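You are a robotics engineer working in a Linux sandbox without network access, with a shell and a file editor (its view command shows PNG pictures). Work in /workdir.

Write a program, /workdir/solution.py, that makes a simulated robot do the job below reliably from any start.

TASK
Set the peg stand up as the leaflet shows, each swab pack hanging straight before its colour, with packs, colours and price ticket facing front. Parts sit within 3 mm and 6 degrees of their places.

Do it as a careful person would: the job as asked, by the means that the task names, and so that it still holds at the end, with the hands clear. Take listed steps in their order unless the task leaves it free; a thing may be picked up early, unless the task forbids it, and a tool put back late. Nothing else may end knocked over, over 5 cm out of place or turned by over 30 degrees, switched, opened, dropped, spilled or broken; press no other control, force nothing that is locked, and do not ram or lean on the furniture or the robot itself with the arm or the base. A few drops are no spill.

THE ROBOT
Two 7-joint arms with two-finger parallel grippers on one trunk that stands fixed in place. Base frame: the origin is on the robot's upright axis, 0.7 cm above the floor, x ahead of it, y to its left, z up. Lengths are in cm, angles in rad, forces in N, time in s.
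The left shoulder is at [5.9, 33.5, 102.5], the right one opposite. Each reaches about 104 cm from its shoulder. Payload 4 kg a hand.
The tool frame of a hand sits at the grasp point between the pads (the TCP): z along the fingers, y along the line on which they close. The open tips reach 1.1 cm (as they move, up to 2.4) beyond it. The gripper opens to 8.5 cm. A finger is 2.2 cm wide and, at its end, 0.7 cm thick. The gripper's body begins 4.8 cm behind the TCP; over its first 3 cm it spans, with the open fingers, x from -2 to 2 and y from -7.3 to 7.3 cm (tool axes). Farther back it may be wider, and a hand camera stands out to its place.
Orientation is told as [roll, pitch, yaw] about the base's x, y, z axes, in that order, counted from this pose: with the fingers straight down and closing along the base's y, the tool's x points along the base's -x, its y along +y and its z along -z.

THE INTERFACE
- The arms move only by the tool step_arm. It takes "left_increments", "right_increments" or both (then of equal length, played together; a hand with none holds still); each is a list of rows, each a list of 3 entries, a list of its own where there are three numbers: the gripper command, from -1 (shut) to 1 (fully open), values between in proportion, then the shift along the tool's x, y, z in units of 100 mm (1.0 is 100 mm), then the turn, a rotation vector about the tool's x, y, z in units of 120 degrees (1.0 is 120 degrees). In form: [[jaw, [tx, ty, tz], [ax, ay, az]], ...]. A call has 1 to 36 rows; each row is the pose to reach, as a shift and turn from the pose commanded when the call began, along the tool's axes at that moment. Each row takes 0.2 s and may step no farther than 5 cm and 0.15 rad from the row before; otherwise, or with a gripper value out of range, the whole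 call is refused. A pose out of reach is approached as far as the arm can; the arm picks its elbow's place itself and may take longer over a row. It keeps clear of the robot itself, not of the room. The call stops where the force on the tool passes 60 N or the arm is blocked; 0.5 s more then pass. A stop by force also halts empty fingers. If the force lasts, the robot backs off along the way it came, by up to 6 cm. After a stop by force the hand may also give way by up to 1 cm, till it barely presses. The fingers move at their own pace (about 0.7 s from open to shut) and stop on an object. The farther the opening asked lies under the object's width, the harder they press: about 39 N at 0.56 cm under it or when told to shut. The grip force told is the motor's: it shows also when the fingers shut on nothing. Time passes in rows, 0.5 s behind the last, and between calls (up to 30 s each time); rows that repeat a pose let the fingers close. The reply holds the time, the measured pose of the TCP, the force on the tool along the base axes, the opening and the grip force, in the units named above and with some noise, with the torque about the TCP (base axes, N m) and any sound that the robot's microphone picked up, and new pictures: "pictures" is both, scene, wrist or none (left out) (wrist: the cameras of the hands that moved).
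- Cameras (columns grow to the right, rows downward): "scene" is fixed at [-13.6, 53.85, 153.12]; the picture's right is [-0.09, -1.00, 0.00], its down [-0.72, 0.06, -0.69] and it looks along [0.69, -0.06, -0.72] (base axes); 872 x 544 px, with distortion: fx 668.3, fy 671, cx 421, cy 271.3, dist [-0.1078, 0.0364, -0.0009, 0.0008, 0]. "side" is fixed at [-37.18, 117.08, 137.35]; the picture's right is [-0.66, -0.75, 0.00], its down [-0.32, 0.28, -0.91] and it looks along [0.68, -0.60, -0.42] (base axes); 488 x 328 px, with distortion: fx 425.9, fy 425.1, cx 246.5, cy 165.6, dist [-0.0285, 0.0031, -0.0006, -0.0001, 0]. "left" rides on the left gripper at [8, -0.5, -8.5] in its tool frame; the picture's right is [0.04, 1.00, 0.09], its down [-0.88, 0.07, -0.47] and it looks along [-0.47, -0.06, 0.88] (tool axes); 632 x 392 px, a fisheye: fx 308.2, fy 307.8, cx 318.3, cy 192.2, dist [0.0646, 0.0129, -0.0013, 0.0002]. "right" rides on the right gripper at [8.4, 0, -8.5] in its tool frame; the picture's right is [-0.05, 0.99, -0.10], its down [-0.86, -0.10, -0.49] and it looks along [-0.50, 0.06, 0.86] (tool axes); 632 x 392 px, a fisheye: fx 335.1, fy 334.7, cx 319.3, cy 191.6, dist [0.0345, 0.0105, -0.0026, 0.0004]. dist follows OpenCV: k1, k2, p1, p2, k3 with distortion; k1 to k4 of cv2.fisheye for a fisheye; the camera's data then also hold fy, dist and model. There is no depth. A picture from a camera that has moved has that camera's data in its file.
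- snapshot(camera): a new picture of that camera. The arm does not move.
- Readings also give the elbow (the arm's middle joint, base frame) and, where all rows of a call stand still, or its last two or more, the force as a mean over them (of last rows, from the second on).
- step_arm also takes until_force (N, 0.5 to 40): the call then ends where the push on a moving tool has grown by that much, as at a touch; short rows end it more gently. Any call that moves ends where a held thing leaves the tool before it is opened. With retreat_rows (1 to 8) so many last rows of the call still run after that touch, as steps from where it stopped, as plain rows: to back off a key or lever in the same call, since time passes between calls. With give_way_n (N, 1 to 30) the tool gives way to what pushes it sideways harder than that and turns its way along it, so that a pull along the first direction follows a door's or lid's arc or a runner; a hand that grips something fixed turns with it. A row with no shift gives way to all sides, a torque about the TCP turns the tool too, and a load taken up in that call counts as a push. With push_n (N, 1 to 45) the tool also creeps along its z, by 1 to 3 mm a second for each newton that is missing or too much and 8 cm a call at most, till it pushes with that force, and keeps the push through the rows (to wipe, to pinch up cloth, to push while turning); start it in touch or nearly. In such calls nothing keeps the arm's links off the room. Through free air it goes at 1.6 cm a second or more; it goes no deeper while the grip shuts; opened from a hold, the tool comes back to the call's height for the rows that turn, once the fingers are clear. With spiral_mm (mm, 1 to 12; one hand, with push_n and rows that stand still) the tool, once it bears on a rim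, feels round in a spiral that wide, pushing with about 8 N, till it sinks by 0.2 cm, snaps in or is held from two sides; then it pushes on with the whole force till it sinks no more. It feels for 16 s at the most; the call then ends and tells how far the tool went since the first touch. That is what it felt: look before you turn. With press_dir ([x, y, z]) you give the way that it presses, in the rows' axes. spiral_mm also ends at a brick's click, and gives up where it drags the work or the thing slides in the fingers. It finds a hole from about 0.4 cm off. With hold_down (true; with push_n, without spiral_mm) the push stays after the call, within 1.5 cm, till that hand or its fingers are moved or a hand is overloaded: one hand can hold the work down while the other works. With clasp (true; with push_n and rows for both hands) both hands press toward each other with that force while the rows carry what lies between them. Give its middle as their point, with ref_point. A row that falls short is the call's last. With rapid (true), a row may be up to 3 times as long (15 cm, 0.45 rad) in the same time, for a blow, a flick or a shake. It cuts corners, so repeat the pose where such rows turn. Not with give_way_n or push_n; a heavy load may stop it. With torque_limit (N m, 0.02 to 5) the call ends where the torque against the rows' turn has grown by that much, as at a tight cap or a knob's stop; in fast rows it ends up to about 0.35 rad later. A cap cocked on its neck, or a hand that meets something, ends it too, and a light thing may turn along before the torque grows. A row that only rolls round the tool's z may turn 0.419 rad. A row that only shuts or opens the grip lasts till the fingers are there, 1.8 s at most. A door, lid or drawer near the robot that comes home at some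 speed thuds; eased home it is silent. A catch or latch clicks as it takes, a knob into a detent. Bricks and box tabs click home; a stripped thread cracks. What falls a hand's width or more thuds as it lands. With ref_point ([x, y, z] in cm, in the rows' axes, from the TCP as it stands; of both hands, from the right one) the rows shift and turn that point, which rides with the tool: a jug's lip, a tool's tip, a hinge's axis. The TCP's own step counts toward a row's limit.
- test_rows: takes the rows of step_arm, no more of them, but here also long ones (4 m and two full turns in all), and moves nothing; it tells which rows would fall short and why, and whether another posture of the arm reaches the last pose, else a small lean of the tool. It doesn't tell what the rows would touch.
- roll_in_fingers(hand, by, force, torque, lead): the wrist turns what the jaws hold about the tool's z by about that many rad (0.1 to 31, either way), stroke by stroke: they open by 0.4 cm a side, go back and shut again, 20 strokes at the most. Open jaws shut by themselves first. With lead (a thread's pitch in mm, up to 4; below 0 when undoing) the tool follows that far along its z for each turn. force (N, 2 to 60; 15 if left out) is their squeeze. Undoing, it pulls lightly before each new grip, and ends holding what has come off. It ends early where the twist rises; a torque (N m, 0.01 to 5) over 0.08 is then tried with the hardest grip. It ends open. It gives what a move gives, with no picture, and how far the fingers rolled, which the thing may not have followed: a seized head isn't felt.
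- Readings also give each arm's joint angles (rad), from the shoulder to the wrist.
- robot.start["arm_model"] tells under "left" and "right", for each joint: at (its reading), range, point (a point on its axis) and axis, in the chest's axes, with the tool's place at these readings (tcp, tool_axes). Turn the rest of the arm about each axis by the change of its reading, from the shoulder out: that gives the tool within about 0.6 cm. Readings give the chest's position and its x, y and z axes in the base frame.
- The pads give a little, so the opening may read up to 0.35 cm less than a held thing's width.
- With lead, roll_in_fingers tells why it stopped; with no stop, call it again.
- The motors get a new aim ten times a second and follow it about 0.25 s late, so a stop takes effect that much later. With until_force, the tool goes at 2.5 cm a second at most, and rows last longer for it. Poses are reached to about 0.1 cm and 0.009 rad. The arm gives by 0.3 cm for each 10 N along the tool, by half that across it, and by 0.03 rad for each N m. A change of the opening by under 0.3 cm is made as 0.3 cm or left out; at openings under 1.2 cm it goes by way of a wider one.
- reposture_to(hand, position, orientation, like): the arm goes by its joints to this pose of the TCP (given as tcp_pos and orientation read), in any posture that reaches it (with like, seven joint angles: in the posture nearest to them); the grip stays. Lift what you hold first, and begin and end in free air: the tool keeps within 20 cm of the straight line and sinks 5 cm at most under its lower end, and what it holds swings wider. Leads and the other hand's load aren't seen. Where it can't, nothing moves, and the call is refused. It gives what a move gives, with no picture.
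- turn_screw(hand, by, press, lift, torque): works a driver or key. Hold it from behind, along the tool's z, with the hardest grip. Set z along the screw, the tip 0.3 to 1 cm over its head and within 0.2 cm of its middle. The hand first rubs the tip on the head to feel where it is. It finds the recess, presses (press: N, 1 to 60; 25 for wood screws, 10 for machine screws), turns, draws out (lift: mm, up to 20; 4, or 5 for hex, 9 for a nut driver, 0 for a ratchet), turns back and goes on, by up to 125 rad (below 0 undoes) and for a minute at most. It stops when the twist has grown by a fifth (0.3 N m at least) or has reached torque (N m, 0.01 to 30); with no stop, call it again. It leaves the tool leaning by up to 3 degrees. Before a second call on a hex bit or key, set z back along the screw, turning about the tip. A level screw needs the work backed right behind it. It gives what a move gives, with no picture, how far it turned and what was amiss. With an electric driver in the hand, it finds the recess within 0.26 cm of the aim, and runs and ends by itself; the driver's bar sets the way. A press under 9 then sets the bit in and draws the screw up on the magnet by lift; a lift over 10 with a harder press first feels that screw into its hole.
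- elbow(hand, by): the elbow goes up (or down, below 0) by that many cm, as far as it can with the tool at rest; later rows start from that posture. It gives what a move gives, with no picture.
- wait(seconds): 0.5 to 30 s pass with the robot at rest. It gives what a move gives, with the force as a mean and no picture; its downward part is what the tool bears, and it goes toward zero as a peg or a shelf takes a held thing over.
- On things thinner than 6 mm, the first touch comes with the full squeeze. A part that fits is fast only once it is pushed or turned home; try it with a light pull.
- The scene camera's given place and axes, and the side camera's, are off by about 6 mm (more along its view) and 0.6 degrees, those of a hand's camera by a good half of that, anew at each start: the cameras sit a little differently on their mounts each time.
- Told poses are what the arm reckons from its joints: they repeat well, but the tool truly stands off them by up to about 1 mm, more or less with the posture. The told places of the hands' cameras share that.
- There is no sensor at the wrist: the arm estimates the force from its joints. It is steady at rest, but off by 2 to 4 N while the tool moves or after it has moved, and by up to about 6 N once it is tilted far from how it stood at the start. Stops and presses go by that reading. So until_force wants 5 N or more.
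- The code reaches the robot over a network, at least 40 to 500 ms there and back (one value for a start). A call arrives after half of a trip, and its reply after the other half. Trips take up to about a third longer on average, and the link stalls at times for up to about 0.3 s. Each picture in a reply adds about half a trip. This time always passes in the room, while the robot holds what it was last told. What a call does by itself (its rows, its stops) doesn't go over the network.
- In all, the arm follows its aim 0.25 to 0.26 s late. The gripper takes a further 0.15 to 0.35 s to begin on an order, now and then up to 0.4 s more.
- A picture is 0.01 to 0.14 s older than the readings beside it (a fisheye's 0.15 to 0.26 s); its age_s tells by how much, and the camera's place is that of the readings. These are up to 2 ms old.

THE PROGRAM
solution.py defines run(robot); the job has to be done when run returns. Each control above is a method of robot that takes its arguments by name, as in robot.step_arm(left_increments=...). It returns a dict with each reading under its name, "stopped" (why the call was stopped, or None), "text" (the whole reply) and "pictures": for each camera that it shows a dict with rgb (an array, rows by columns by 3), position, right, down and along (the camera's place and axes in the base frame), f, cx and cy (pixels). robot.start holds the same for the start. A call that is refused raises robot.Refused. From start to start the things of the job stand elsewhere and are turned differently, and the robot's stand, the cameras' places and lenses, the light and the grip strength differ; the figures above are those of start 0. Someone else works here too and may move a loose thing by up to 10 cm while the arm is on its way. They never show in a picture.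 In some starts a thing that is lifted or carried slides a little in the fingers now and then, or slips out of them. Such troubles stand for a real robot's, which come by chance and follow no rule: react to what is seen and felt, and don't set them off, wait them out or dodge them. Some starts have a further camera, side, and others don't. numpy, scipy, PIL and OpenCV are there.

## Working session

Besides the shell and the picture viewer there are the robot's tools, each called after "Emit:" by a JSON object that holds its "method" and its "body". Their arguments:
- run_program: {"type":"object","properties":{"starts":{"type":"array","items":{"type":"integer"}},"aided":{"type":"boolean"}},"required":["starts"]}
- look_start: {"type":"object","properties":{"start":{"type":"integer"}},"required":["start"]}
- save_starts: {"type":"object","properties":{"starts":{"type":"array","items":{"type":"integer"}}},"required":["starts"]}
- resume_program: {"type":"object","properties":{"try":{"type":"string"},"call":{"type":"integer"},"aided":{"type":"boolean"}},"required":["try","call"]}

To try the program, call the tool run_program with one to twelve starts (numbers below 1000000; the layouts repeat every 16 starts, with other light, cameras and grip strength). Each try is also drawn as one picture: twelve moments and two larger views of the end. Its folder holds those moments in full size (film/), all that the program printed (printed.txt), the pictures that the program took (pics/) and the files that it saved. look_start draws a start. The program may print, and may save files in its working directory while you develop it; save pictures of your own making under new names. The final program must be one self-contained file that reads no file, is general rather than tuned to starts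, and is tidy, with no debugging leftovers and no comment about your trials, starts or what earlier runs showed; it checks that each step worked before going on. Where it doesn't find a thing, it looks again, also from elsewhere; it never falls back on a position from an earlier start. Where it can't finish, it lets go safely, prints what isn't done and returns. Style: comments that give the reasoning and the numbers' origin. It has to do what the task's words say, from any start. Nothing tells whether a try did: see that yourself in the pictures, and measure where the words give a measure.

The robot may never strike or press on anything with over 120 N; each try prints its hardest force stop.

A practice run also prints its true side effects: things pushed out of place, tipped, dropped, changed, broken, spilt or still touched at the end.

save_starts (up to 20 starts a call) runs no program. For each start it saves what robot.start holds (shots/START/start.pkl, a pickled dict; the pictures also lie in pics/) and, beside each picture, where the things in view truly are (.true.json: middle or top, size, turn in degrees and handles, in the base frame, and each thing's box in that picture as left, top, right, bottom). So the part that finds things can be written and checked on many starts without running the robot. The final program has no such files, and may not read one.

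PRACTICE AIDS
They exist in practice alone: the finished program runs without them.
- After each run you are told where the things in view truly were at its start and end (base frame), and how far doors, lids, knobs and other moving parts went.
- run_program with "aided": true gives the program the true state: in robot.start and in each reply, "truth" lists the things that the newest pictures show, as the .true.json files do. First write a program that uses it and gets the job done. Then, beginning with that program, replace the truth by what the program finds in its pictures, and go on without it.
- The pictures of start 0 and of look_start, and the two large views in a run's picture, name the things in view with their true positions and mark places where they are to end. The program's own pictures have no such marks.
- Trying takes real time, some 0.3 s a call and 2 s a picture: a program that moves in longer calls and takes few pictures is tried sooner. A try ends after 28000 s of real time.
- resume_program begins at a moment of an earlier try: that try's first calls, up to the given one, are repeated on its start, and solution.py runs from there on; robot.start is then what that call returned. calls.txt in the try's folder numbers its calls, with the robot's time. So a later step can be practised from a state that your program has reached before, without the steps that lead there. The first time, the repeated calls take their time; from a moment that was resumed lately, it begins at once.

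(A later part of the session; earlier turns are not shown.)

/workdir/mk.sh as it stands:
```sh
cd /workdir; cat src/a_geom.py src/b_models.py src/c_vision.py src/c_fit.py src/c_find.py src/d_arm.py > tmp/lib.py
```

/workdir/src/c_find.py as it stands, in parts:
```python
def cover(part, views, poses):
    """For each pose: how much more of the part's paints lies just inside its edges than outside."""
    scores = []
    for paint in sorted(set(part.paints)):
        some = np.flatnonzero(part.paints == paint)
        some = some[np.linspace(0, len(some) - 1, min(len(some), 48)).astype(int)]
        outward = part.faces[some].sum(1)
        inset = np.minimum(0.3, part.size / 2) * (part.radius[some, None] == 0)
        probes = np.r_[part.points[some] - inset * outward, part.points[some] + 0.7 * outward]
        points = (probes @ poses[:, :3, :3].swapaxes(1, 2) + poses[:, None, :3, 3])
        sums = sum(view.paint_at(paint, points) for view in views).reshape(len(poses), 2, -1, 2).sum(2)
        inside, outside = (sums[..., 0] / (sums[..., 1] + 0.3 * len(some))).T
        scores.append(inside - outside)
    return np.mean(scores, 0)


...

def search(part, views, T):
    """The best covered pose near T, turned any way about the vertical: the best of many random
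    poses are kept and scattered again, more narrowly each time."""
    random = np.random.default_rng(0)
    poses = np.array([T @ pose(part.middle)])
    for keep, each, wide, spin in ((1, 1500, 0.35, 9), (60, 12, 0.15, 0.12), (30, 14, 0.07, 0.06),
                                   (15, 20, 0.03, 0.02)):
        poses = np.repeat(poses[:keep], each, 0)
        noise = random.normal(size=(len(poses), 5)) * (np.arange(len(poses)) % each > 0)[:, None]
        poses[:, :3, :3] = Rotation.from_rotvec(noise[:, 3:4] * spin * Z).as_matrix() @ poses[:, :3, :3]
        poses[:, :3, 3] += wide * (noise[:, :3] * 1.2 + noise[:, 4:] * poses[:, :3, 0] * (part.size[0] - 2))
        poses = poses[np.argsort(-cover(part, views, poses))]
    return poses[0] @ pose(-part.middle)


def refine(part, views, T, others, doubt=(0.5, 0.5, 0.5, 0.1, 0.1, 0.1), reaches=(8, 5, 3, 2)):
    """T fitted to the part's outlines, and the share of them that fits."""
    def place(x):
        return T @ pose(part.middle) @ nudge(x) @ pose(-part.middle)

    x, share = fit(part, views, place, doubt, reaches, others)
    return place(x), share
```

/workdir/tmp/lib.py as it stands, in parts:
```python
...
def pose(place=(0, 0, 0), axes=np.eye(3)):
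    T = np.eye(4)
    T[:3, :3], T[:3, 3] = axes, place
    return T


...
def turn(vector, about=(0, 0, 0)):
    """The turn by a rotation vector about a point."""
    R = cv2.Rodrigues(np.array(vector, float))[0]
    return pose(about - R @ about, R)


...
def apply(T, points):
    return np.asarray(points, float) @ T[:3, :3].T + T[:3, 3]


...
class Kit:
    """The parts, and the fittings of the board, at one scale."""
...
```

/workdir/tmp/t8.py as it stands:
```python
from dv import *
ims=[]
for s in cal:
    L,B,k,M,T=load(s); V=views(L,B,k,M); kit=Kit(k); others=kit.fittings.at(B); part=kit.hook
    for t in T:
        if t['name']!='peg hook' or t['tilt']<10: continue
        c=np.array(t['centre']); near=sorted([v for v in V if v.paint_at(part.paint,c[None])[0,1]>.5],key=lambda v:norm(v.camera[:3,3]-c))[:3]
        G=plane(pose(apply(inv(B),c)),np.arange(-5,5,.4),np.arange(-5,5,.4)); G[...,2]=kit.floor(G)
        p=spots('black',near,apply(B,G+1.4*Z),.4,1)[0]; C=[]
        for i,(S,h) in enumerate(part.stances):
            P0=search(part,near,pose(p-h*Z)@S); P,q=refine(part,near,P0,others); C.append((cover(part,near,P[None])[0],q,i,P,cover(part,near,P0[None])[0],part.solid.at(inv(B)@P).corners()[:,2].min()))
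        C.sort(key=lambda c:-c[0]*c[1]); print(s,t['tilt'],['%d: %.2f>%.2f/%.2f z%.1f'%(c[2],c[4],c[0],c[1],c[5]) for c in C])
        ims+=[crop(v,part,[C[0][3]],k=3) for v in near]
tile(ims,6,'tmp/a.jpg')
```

View /workdir/tmp/a.jpg

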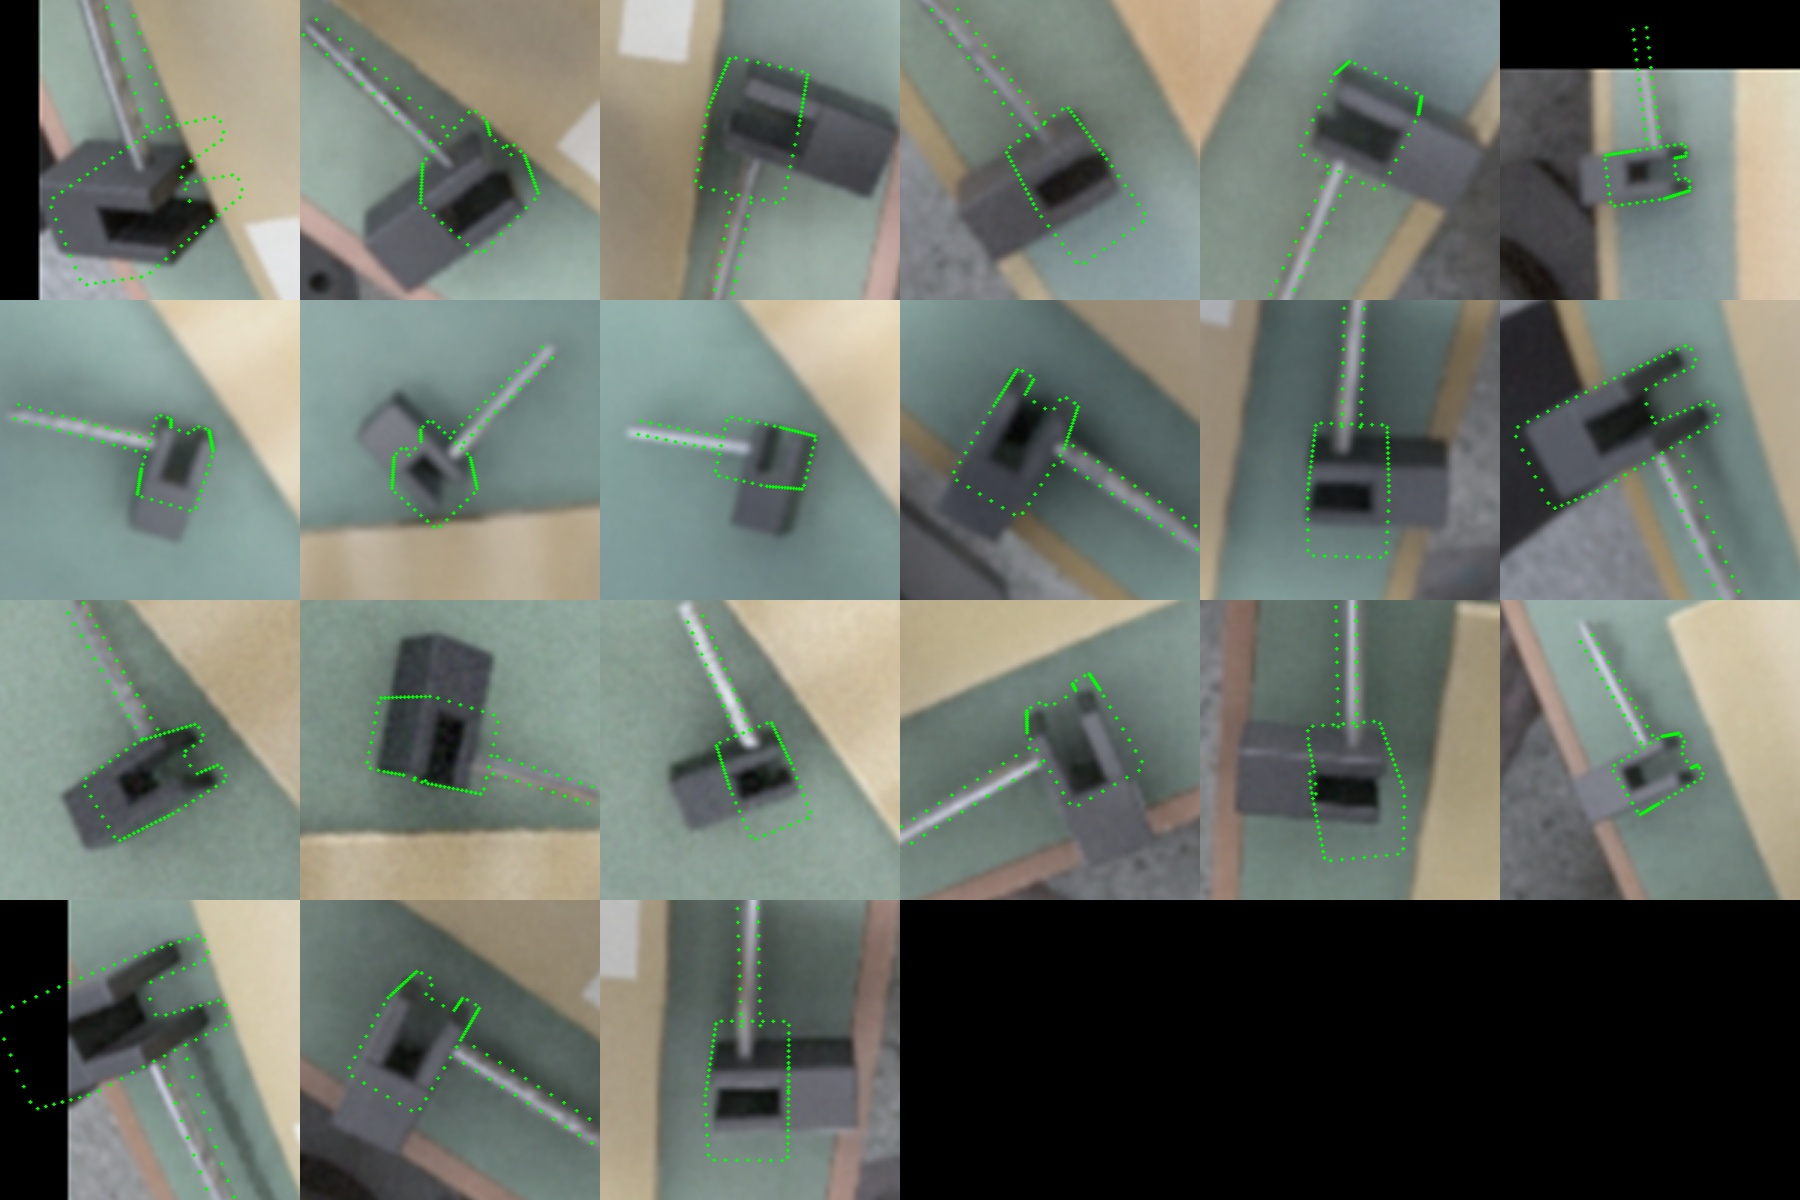

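```bash
cd /workdir && python - <<'E'
s=open('src/c_find.py').read()
a=s.index("def search("); b=s.index("def refine(")
s=s[:a]+'''def search(part, views, T):
    """The best covered pose near T, turned any way about the vertical.

    A climb starts from each of many headings and takes ever smaller random steps, of which it
    keeps the best; the worse climbs drop out on the way.
    """
    random = np.random.default_rng(0)
    middle = apply(T, part.middle)
    poses = np.array([turn(a * Z, middle) for a in np.radians(np.arange(0, 360, 8))]) @ T @ pose(part.middle)
    for wide, keep in ((0.6, 45), (0.45, 45), (0.3, 25), (0.25, 12), (0.2, 6), (0.15, 3), (0.1, 2),
                       (0.1, 1), (0.05, 1), (0.05, 1)):
        tries = np.repeat(poses, 20, 0)
        noise = wide * random.normal(size=(len(tries), 5)) * (np.arange(len(tries)) % 20 > 0)[:, None]
        tries[:, :3, :3] = Rotation.from_rotvec(0.2 * noise[:, 3:4] * Z).as_matrix() @ tries[:, :3, :3]
        tries[:, :3, 3] += noise[:, :3] * (1, 1, 0.5) + noise[:, 4:] * tries[:, :3, 0] * (part.size[0] / 2 - 1)
        score = cover(part, views, tries).reshape(-1, 20)
        best = 20 * np.arange(len(poses)) + score.argmax(1)
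        poses = tries[best[np.argsort(-score.max(1))[:keep]]]
    return poses[0] @ pose(-part.middle)


'''+s[b:]
s=s.replace("min(len(some), 48)","min(len(some), 36)")
open('src/c_find.py','w').write(s)
E
sh mk.sh; time python tmp/t8.py
```

```text
2 90 ['0: 0.24>0.42/0.37 z-1.6', '4: 0.28>0.36/0.30 z-0.6', '3: 0.22>0.27/0.29 z-0.8', '2: 0.21>0.19/0.39 z-1.0', '1: 0.11>0.11/0.17 z-1.0']
5 90 ['0: 0.18>0.53/0.65 z-1.7', '4: 0.18>0.41/0.49 z-1.1', '2: 0.09>0.10/0.39 z-1.0', '1: 0.10>0.08/0.29 z-0.7', '3: -0.02>0.05/0.41 z-1.1']
6 90 ['0: 0.33>0.54/0.55 z-1.0', '4: 0.22>0.45/0.45 z-1.3', '2: 0.17>0.23/0.52 z-0.9', '3: 0.09>0.13/0.27 z-0.9', '1: 0.11>0.11/0.18 z-1.9']
6 90 ['0: 0.20>0.20/0.35 z-2.7', '4: 0.19>0.22/0.28 z-0.8', '3: 0.14>0.17/0.25 z-2.4', '2: 0.06>0.07/0.22 z-1.2', '1: 0.01>0.02/0.36 z-1.0']
7 90 ['0: 0.29>0.51/0.54 z-2.3', '4: 0.26>0.31/0.38 z-0.5', '2: 0.19>0.23/0.50 z-1.1', '3: 0.16>0.26/0.29 z-1.2', '1: 0.09>0.14/0.29 z-1.0']
14 90 ['0: 0.30>0.58/0.53 z-1.6', '4: 0.22>0.51/0.45 z-1.7', '2: 0.19>0.20/0.48 z-1.0', '3: -0.00>0.07/0.18 z-0.8', '1: 0.05>0.06/0.20 z-1.3']
14 90 ['0: 0.16>0.37/0.36 z-1.5', '1: -0.04>0.16/0.35 z-1.0', '4: 0.13>0.16/0.26 z-0.8', '3: 0.08>0.11/0.13 z-1.5', '2: -0.02>0.04/0.22 z-1.4']
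real	0m5.276s
user	0m5.319s
sys	0m0.152s
```

View /workdir/tmp/a.jpg

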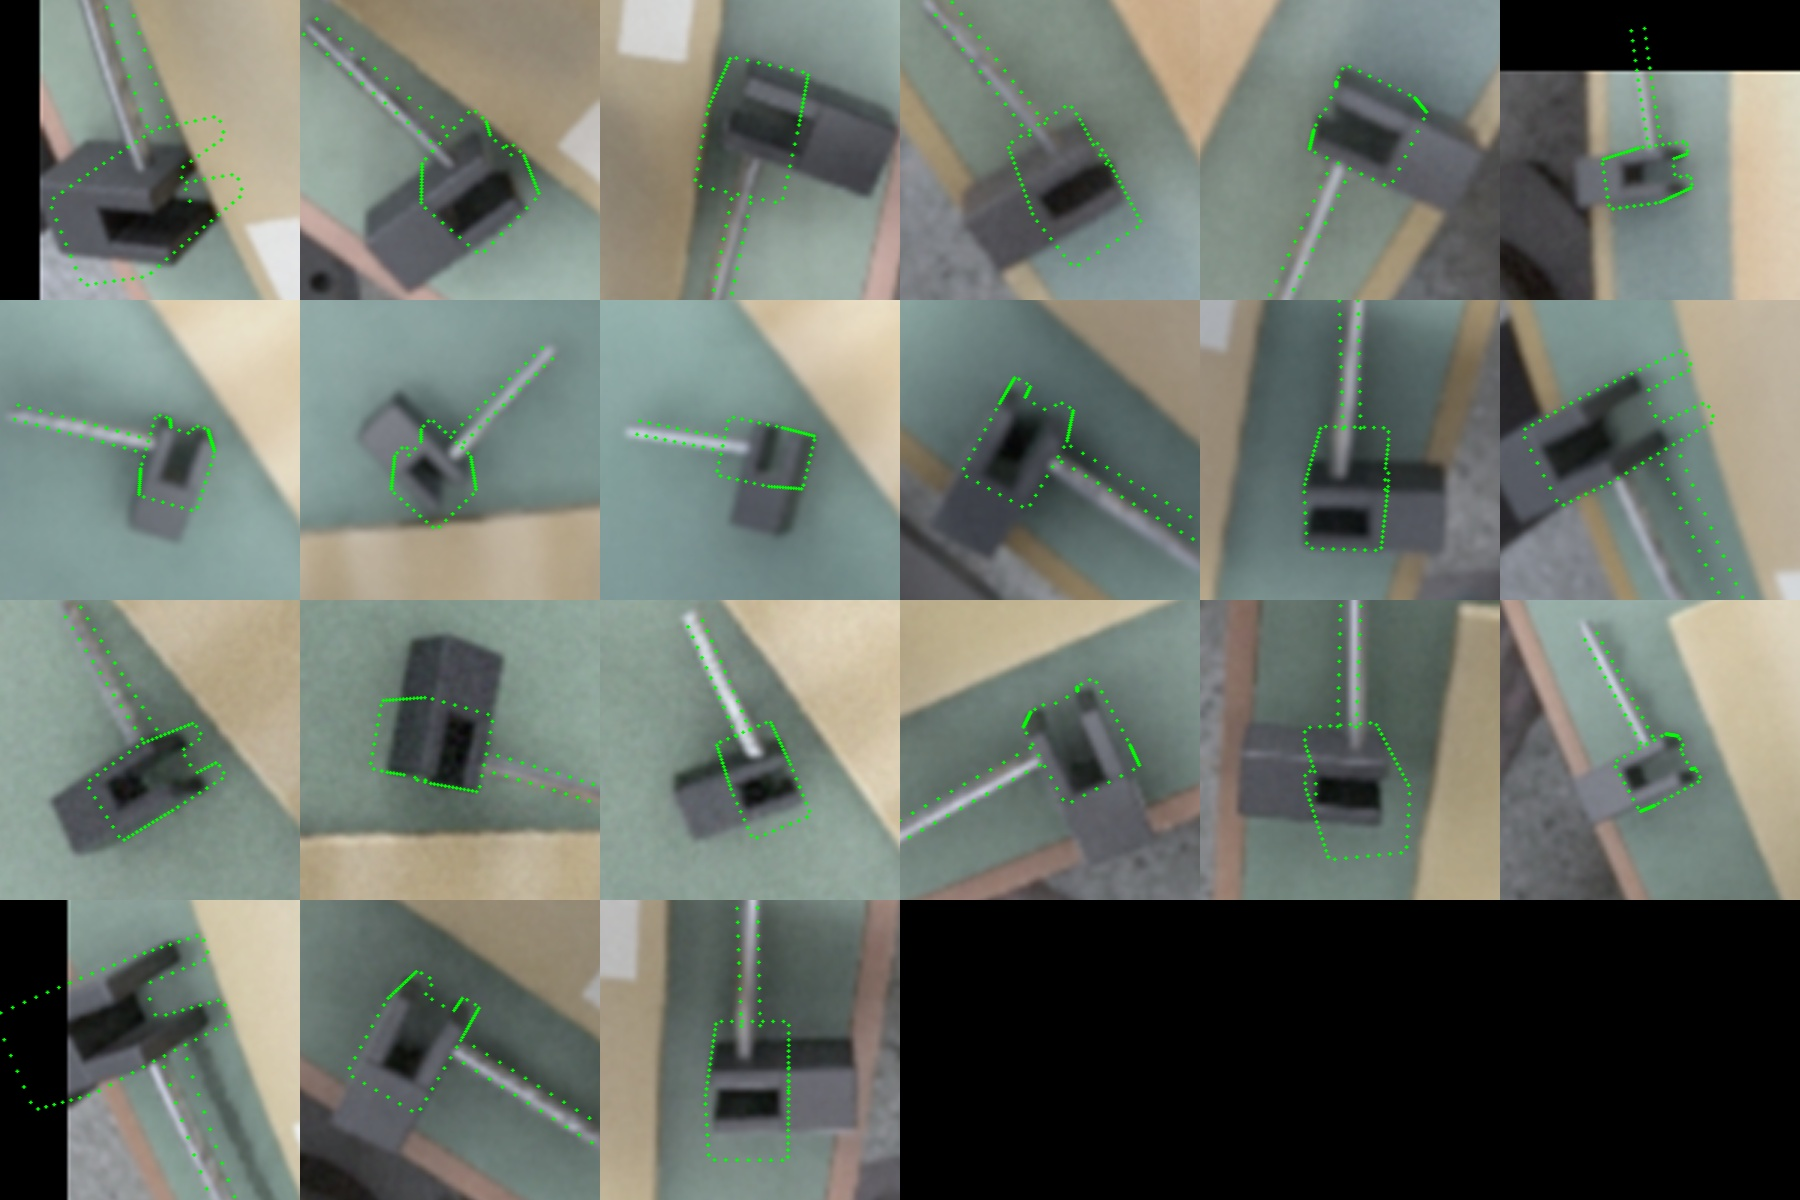

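```bash
cd /workdir && sed -i 's/\[C\[0\]\[3\]\]/[c[3] for c in sorted(C,key=lambda c:c[2]) if c[2] in (1,2)]/' tmp/t8.py && python tmp/t8.py >/dev/null; cd tmp; python -c "
from dv import *
k=Kit(1.); print(k.hook.size,k.hook.middle)
for S,h in k.hook.stances: print(S[:3])"
```

```text
[2.   1.88 3.8 ] [0.  0.  1.9]
[[1. 0. 0. 0.]
 [0. 1. 0. 0.]
 [0. 0. 1. 0.]]
[[ 0.   0.   1.  -1.9]
 [ 0.   1.   0.   0. ]
 [-1.   0.   0.   1. ]]
[[ 0.   0.  -1.   1.9]
 [ 0.   1.   0.   0. ]
 [ 1.   0.   0.   1. ]]
[[ 1.    0.    0.    0.  ]
 [ 0.    0.    1.   -1.9 ]
 [ 0.   -1.    0.    0.94]]
[[ 1.   0.   0.   0. ]
 [ 0.  -1.  -0.   0. ]
 [ 0.   0.  -1.   3.8]]
```

View /workdir/tmp/a.jpg

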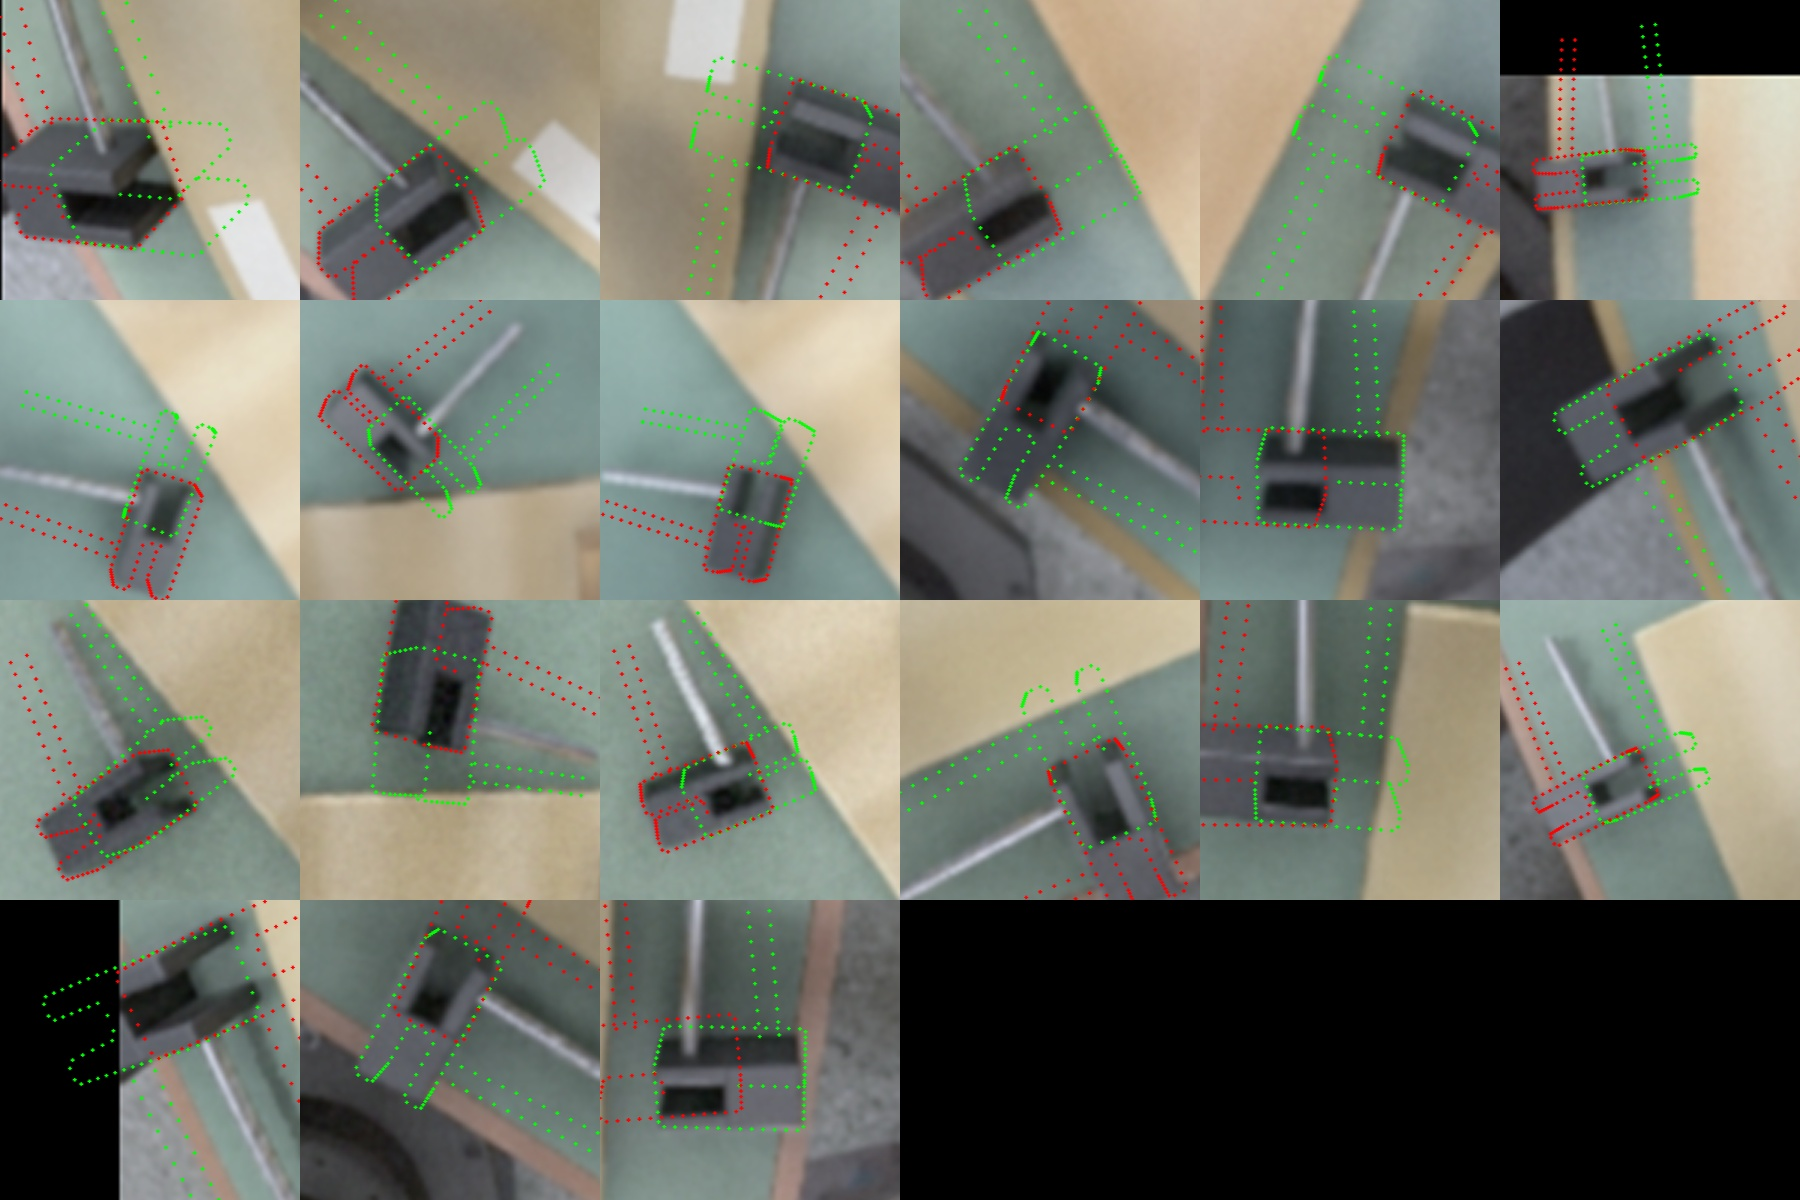

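```bash
cd /workdir && sed -i 's/score = cover(part, views, tries)/score = cover(part, views, tries @ pose(-part.middle))/' src/c_find.py && sh mk.sh && sed -i 's/\[c\[3\] for c in sorted(C,key=lambda c:c\[2\]) if c\[2\] in (1,2)\]/[C[0][3]]/' tmp/t8.py && python tmp/t8.py; (python tmp/t7.py 0 1 2 3 5 6 > tmp/o1.txt &  python tmp/t7.py 7 8 10 11 13 14 > tmp/o2.txt; wait); cat tmp/o1.txt tmp/o2.txt | awk '/start/{print;delete n;next}{k=$1;n[k]++; if((k=="peg"&&n[k]<=4)||n[k]==1)print}' | cut -c1-130
```

```text
2 90 ['1: 0.51>0.47/0.56 z-1.0', '0: 0.59>0.56/0.43 z-0.9', '3: 0.36>0.36/0.33 z-0.8', '4: 0.40>0.34/0.33 z-0.4', '2: 0.37>0.37/0.24 z-1.2']
5 90 ['0: 0.55>0.52/0.62 z-0.9', '1: 0.51>0.49/0.65 z-1.0', '4: 0.45>0.41/0.49 z-1.2', '2: 0.46>0.41/0.41 z-1.3', '3: 0.30>0.28/0.32 z-0.1']
6 90 ['1: 0.62>0.60/0.75 z-1.0', '0: 0.61>0.54/0.53 z-0.8', '4: 0.55>0.50/0.44 z-1.4', '3: 0.38>0.39/0.53 z-1.2', '2: 0.48>0.44/0.40 z-1.1']
6 90 ['2: 0.59>0.59/0.56 z-1.1', '1: 0.55>0.54/0.40 z-1.2', '0: 0.46>0.43/0.45 z-1.2', '4: 0.37>0.39/0.43 z-2.6', '3: 0.25>0.24/0.21 z-1.1']
7 90 ['1: 0.64>0.63/0.74 z-1.0', '0: 0.59>0.55/0.54 z-0.8', '4: 0.44>0.55/0.46 z-2.2', '2: 0.48>0.48/0.38 z-1.3', '3: 0.38>0.41/0.37 z-1.7']
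14 90 ['1: 0.56>0.53/0.61 z-1.0', '0: 0.58>0.57/0.48 z-1.0', '4: 0.53>0.57/0.36 z-2.0', '2: 0.49>0.38/0.33 z-1.4', '3: 0.34>0.20/0.37 z-1.2']
14 90 ['2: 0.54>0.51/0.54 z-1.0', '0: 0.42>0.42/0.36 z-1.0', '1: 0.49>0.47/0.26 z-1.4', '4: 0.31>0.24/0.38 z-0.4', '3: 0.27>0.22/0.23 z-1.8']
start 0
  back panel cov 0.30 q 0.85 0 next [] [-0.05 -0.   -0.02] yaw -49 131 tilt 0 0 0.3s
  peg hook cov 0.47 q 0.90 0 next ['0.39/0.44'] [ 0.06 -0.01 -0.03] yaw -29 -29 tilt 2 0 3.3s
  peg hook cov 0.39 q 0.83 0 next ['0.38/0.52'] [0.06 0.05 0.1 ] yaw 64 63 tilt 3 0 3.3s
  peg hook cov 0.44 q 0.70 0 next ['0.37/0.56'] [-0.13  0.05 -0.17] yaw 132 130 tilt 3 0 3.3s
  peg hook cov 0.23 q 0.31 0 next ['0.20/0.33'] [-8.83  4.03 -2.07] yaw -146 -29 tilt 16 0 3.3s
  price ticket cov 0.51 q 0.92 0 next [] [-0.21  0.08  0.2 ] yaw -49 131 tilt 1 0 0.3s
  blue swab pack cov 0.17 q 0.74 0 next [] [ 1.04  0.86 -0.11] yaw 130 -49 tilt 3 0 0.2s
  green swab pack cov 0.19 q 0.74 0 next [] [ 0.08 -0.3  -0.05] yaw -50 -49 tilt 4 0 0.2s
  orange swab pack cov 0.29 q 0.81 0 next [] [1.15 1.08 0.03] yaw 132 -49 tilt 2 0 0.2s
start 1
  back panel cov 0.43 q 0.81 0 next [] [0.05 0.02 0.  ] yaw -47 133 tilt 0 0 0.3s
  peg hook cov 0.64 q 0.88 0 next ['0.47/0.62'] [ 0.09 -0.03 -0.07] yaw -165 -165 tilt 1 0 3.2s
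  peg hook cov 0.61 q 0.84 0 next ['0.53/0.55'] [ 0.07  0.06 -0.07] yaw 155 154 tilt 2 0 3.2s
  peg hook cov 0.42 q 0.76 0 next ['0.35/0.44'] [ 0.07 -0.05 -0.1 ] yaw -37 -35 tilt 2 0 3.2s
  peg hook cov 0.21 q 0.38 3 next ['0.23/0.27'] [-4.15 -4.9  -0.1 ] yaw 41 -35 tilt 84 0 3.2s
  price ticket cov 0.61 q 0.94 0 next [] [0.05 0.06 0.65] yaw -48 132 tilt 3 0 0.2s
  blue swab pack cov 0.17 q 0.67 0 next [] [ 1.06  0.89 -0.57] yaw 130 -48 tilt 1 0 0.2s
  green swab pack cov 0.16 q 0.87 0 next [] [ 0.03 -0.22 -0.32] yaw -49 -48 tilt 2 0 0.1s
  orange swab pack cov 0.30 q 0.77 0 next [] [ 1.16  0.89 -0.23] yaw 132 -48 tilt 1 0 0.1s
start 2
  back panel cov 0.36 q 0.85 0 next [] [-0.14  0.02 -0.03] yaw -44 136 tilt 0 0 0.2s
  peg hook cov 0.46 q 0.79 0 next ['0.47/0.47'] [-0.14 -0.05  0.08] yaw 46 47 tilt 3 0 3.2s
  peg hook cov 0.50 q 0.58 0 next ['0.47/0.48'] [0.61 0.39 1.34] yaw -149 -15 tilt 7 90 3.2s
  peg hook cov 0.20 q 0.38 3 next ['0.21/0.31'] [-16.46  -0.03   0.04] yaw 46 -44 tilt 91 0 3.2s
  peg hook cov 0.24 q 0.31 0 next ['0.14/0.20'] [  6.98 -10.72   1.83] yaw -142 -15 tilt 26 90 3.2s
  price ticket cov 0.48 q 0.98 0 next [] [-0.2   0.11  0.25] yaw 136 136 tilt 1 0 0.2s
  blue swab pack cov 0.15 q 0.48 0 next [] [-0.22  0.1   0.01] yaw -46 -44 tilt 3 0 0.2s
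  green swab pack cov 0.25 q 0.79 0 next [] [-0.49 -0.09 -0.14] yaw -46 -44 tilt 6 0 0.2s
  orange swab pack cov 0.25 q 0.80 0 next [] [0.83 1.08 0.08] yaw 136 -44 tilt 1 0 0.2s
start 3
  back panel cov 0.41 q 0.88 0 next [] [-0.08 -0.02  0.  ] yaw -51 129 tilt 0 0 0.2s
  peg hook cov 0.71 q 0.85 0 next ['0.62/0.65'] [-0.02 -0.04 -0.11] yaw 18 19 tilt 3 0 3.3s
  peg hook cov 0.40 q 0.87 0 next ['0.39/0.55'] [-0.07 -0.06  0.21] yaw -164 -164 tilt 3 0 3.3s
  peg hook cov 0.32 q 0.58 0 next ['0.34/0.48'] [-0.08  4.22 -0.07] yaw -144 -23 tilt 10 0 3.3s
  peg hook cov 0.35 q 0.41 3 next ['0.17/0.39'] [15.78 -7.77  2.58] yaw 35 -23 tilt 85 0 3.3s
  price ticket cov 0.51 q 0.90 0 next [] [ 0.11 -0.11  0.1 ] yaw 129 129 tilt 3 0 0.2s
  blue swab pack cov 0.14 q 0.53 0 next [] [-0.2  -0.13 -0.11] yaw -52 -51 tilt 3 0 0.2s
  green swab pack cov 0.15 q 0.59 0 next [] [-0.3  -0.32  0.72] yaw -52 -51 tilt 6 0 0.2s
  orange swab pack cov 0.14 q 0.78 0 next [] [ 0.98  0.79 -0.11] yaw 129 -51 tilt 1 0 0.2s
start 5
  back panel cov 0.35 q 0.77 0 next [] [ 0.02  0.11 -0.01] yaw -50 129 tilt 0 0 0.2s
  peg hook cov 0.66 q 0.85 0 next ['0.57/0.64'] [ 0.02  0.19 -0.1 ] yaw -148 -148 tilt 3 0 3.3s
  peg hook cov 0.43 q 0.83 0 next ['0.40/0.56'] [-0.04  0.06 -0.16] yaw 24 24 tilt 4 4 3.3s
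  peg hook cov 0.42 q 0.65 0 next ['0.44/0.58'] [0.79 0.62 0.99] yaw -138 -73 tilt 7 90 3.3s
  peg hook cov 0.22 q 0.29 3 next ['0.12/0.32'] [ -2.91 -25.72   1.89] yaw -172 -148 tilt 98 0 3.3s
  price ticket cov 0.30 q 0.79 0 next [] [-0.12  0.12 -1.29] yaw -51 129 tilt 7 0 0.2s
  blue swab pack cov 0.23 q 0.25 0 next [] [-2.43 -0.59 -0.03] yaw -169 -51 tilt 24 0 0.2s
  green swab pack cov 0.16 q 0.60 0 next [] [-0.16 -0.16  0.42] yaw -52 -51 tilt 6 0 0.1s
  orange swab pack cov 0.16 q 0.77 0 next [] [0.03 0.25 0.09] yaw -51 -51 tilt 1 0 0.2s
start 6
  back panel cov 0.46 q 0.81 0 next [] [ 0.02 -0.03  0.1 ] yaw -50 129 tilt 0 0 0.2s
  peg hook cov 0.51 q 0.85 0 next ['0.48/0.61'] [0.09 0.03 0.21] yaw -113 -112 tilt 3 0 3.2s
  peg hook cov 0.56 q 0.65 4 next ['0.54/0.66'] [ 0.31  0.01 -1.3 ] yaw -134 -67 tilt 160 90 3.2s
  peg hook cov 0.39 q 0.72 1 next ['0.47/0.58'] [-0.05  0.06  0.08] yaw 18 -70 tilt 94 90 3.2s
  peg hook cov 0.26 q 0.48 3 next ['0.19/0.36'] [ 23.72 -15.28   3.05] yaw 38 -67 tilt 86 90 3.2s
  price ticket cov 0.39 q 0.82 0 next [] [-0.06 -0.01  0.5 ] yaw 130 129 tilt 1 0 0.2s
  blue swab pack cov 0.15 q 0.52 0 next [] [-0.49 -0.32  0.32] yaw -52 -51 tilt 9 0 0.2s
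  green swab pack cov 0.13 q 0.43 0 next [] [-0.8   0.75  1.43] yaw -51 -51 tilt 9 0 0.1s
  orange swab pack cov 0.18 q 0.76 0 next [] [1.08 0.87 0.01] yaw 130 -51 tilt 1 0 0.1s
start 7
  back panel cov 0.35 q 0.85 0 next [] [-0.08  0.01 -0.08] yaw -43 136 tilt 0 0 0.3s
  peg hook cov 0.50 q 0.77 1 next ['0.57/0.65'] [-0.02  0.05  0.04] yaw -45 -111 tilt 92 90 3.5s
  peg hook cov 0.56 q 0.69 0 next ['0.48/0.50'] [ 0.01  0.08 -0.05] yaw -178 -179 tilt 1 2 3.5s
  peg hook cov 0.50 q 0.73 0 next ['0.52/0.38'] [-0.06  0.11  0.1 ] yaw -53 -53 tilt 3 0 3.5s
  peg hook cov 0.18 q 0.31 0 next ['0.19/0.23'] [ 24.83 -21.7   -0.32] yaw 16 -53 tilt 4 0 3.5s
  price ticket cov 0.55 q 0.96 0 next [] [-0.06  0.07  0.27] yaw 136 136 tilt 1 0 0.3s
  blue swab pack cov 0.16 q 0.50 0 next [] [-0.09 -0.05 -0.57] yaw -45 -44 tilt 1 0 0.3s
  green swab pack cov 0.31 q 0.81 0 next [] [-0.1  -0.21  0.43] yaw -44 -44 tilt 6 0 0.2s
  orange swab pack cov 0.25 q 0.74 0 next [] [ 0.9   1.08 -0.12] yaw 136 -44 tilt 1 0 0.3s
start 8
  back panel cov 0.47 q 0.90 0 next [] [-0.   -0.   -0.01] yaw -38 142 tilt 0 0 0.2s
  peg hook cov 0.51 q 0.84 0 next ['0.49/0.52'] [-0.08 -0.02 -0.14] yaw 17 18 tilt 1 0 3.4s
  peg hook cov 0.57 q 0.70 0 next ['0.48/0.45'] [-0.12 -0.04 -0.2 ] yaw -112 -114 tilt 4 0 3.4s
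  peg hook cov 0.42 q 0.79 0 next ['0.36/0.53'] [-0.08  0.02  0.  ] yaw 14 14 tilt 3 0 3.4s
  peg hook cov 0.36 q 0.23 2 next ['0.19/0.23'] [-2.08 -0.21 -0.99] yaw 57 -114 tilt 85 0 3.4s
  price ticket cov 0.54 q 0.95 0 next [] [ 0.15  0.02 -0.12] yaw -41 139 tilt 3 0 0.2s
  blue swab pack cov 0.15 q 0.51 0 next [] [-0.82 -0.24  0.31] yaw -43 -41 tilt 11 0 0.2s
  green swab pack cov 0.23 q 0.83 0 next [] [-0.29 -0.12  0.32] yaw -42 -42 tilt 5 0 0.2s
  orange swab pack cov 0.23 q 0.79 0 next [] [-0.    0.01 -0.13] yaw -42 -41 tilt 1 0 0.2s
start 10
  back panel cov 0.38 q 0.77 0 next [] [ 0.05 -0.06 -0.05] yaw -39 141 tilt 0 0 0.3s
  peg hook cov 0.50 q 0.95 0 next ['0.48/0.63'] [-0.08  0.06  0.09] yaw -51 -50 tilt 3 0 3.4s
  peg hook cov 0.37 q 0.66 0 next ['0.39/0.37'] [ 0.03 -0.06 -0.2 ] yaw 15 16 tilt 2 0 3.4s
  peg hook cov 0.31 q 0.66 0 next ['0.29/0.51'] [0.06 0.02 0.04] yaw -139 -138 tilt 3 0 3.4s
  peg hook cov 0.23 q 0.43 0 next ['0.25/0.39'] [  8.07 -14.36  -0.88] yaw -133 16 tilt 30 0 3.4s
  price ticket cov 0.54 q 0.92 0 next [] [-0.06  0.03  0.12] yaw -39 141 tilt 2 0 0.2s
  blue swab pack cov 0.15 q 0.60 0 next [] [ 0.82  0.87 -0.33] yaw 140 -39 tilt 2 0 0.2s
  green swab pack cov 0.19 q 0.79 0 next [] [-0.32  0.01  0.06] yaw -41 -39 tilt 4 0 0.2s
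  orange swab pack cov 0.32 q 0.84 0 next [] [ 0.87  1.1  -0.01] yaw 142 -38 tilt 1 0 0.2s
start 11
  back panel cov 0.45 q 0.72 0 next [] [ 0.02 -0.11  0.08] yaw 130 130 tilt 0 0 0.3s
  peg hook cov 0.58 q 0.76 0 next ['0.56/0.50'] [-0.13 -0.15  0.2 ] yaw 2 2 tilt 4 0 3.4s
  peg hook cov 0.50 q 0.79 0 next ['0.38/0.63'] [-0.06 -0.19  0.  ] yaw -138 -138 tilt 1 0 3.4s
  peg hook cov 0.51 q 0.65 0 next ['0.42/0.49'] [-0.17 -0.08  0.14] yaw -93 -91 tilt 2 0 3.4s
  peg hook cov 0.23 q 0.37 0 next ['0.24/0.32'] [-12.3    2.54  -1.57] yaw 51 2 tilt 19 0 3.4s
  price ticket cov 0.58 q 0.93 0 next [] [-0.03 -0.08  0.33] yaw -47 134 tilt 3 0 0.2s
  blue swab pack cov 0.13 q 0.65 0 next [] [ 0.75  0.74 -0.3 ] yaw 132 -46 tilt 2 0 0.2s
  green swab pack cov 0.14 q 0.74 0 next [] [-0.06 -0.47 -0.07] yaw -48 -46 tilt 5 0 0.1s
  orange swab pack cov 0.16 q 0.66 0 next [] [-0.16 -0.03 -0.59] yaw -47 -46 tilt 1 0 0.2s
start 13
  back panel cov 0.30 q 0.90 0 next [] [-0.    0.07 -0.03] yaw -44 136 tilt 0 0 0.3s
  peg hook cov 0.64 q 0.79 0 next ['0.53/0.56'] [-0.06  0.07 -0.09] yaw -157 -157 tilt 1 0 3.4s
  peg hook cov 0.55 q 0.81 0 next ['0.47/0.53'] [-0.05  0.1  -0.04] yaw -169 -169 tilt 2 0 3.4s
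  peg hook cov 0.41 q 0.78 0 next ['0.33/0.51'] [-0.14  0.08 -0.14] yaw -144 -147 tilt 1 0 3.4s
  peg hook cov 0.24 q 0.27 0 next ['0.20/0.21'] [ -2.94 -15.26  -1.76] yaw -141 -147 tilt 14 0 3.4s
  price ticket cov 0.53 q 0.98 0 next [] [0.01 0.11 0.12] yaw 136 136 tilt 2 0 0.2s
  blue swab pack cov 0.18 q 0.71 0 next [] [ 0.68  0.93 -0.32] yaw 135 -44 tilt 3 0 0.2s
  green swab pack cov 0.15 q 0.82 0 next [] [ 0.75  0.88 -0.69] yaw 135 -44 tilt 2 0 0.1s
  orange swab pack cov 0.26 q 0.89 0 next [] [-0.04  0.06  0.01] yaw -44 -44 tilt 1 0 0.2s
start 14
  back panel cov 0.48 q 0.87 0 next [] [ 0.03 -0.02 -0.05] yaw -41 139 tilt 0 0 0.3s
  peg hook cov 0.56 q 0.91 0 next ['0.38/0.48'] [ 0.04 -0.01 -0.03] yaw 174 173 tilt 1 0 3.2s
  peg hook cov 0.56 q 0.74 2 next ['0.54/0.68'] [ 0.08 -0.13 -0.13] yaw -69 -36 tilt 91 90 3.2s
  peg hook cov 0.55 q 0.69 0 next ['0.36/0.73'] [0.82 0.58 0.9 ] yaw -129 -63 tilt 13 90 3.2s
  peg hook cov 0.18 q 0.30 1 next ['0.16/0.24'] [-3.98  1.76  0.4 ] yaw 74 -36 tilt 81 90 3.2s
  price ticket cov 0.50 q 1.00 0 next [] [ 0.02  0.01 -0.02] yaw 138 138 tilt 1 0 0.2s
  blue swab pack cov 0.18 q 0.57 0 next [] [ 0.85  1.   -0.29] yaw 137 -42 tilt 2 0 0.2s
  green swab pack cov 0.17 q 0.84 0 next [] [ 0.87  1.06 -0.09] yaw 136 -42 tilt 2 0 0.1s
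  orange swab pack cov 0.27 q 0.85 0 next [] [0.02 0.1  0.04] yaw -42 -42 tilt 1 0 0.1s
```

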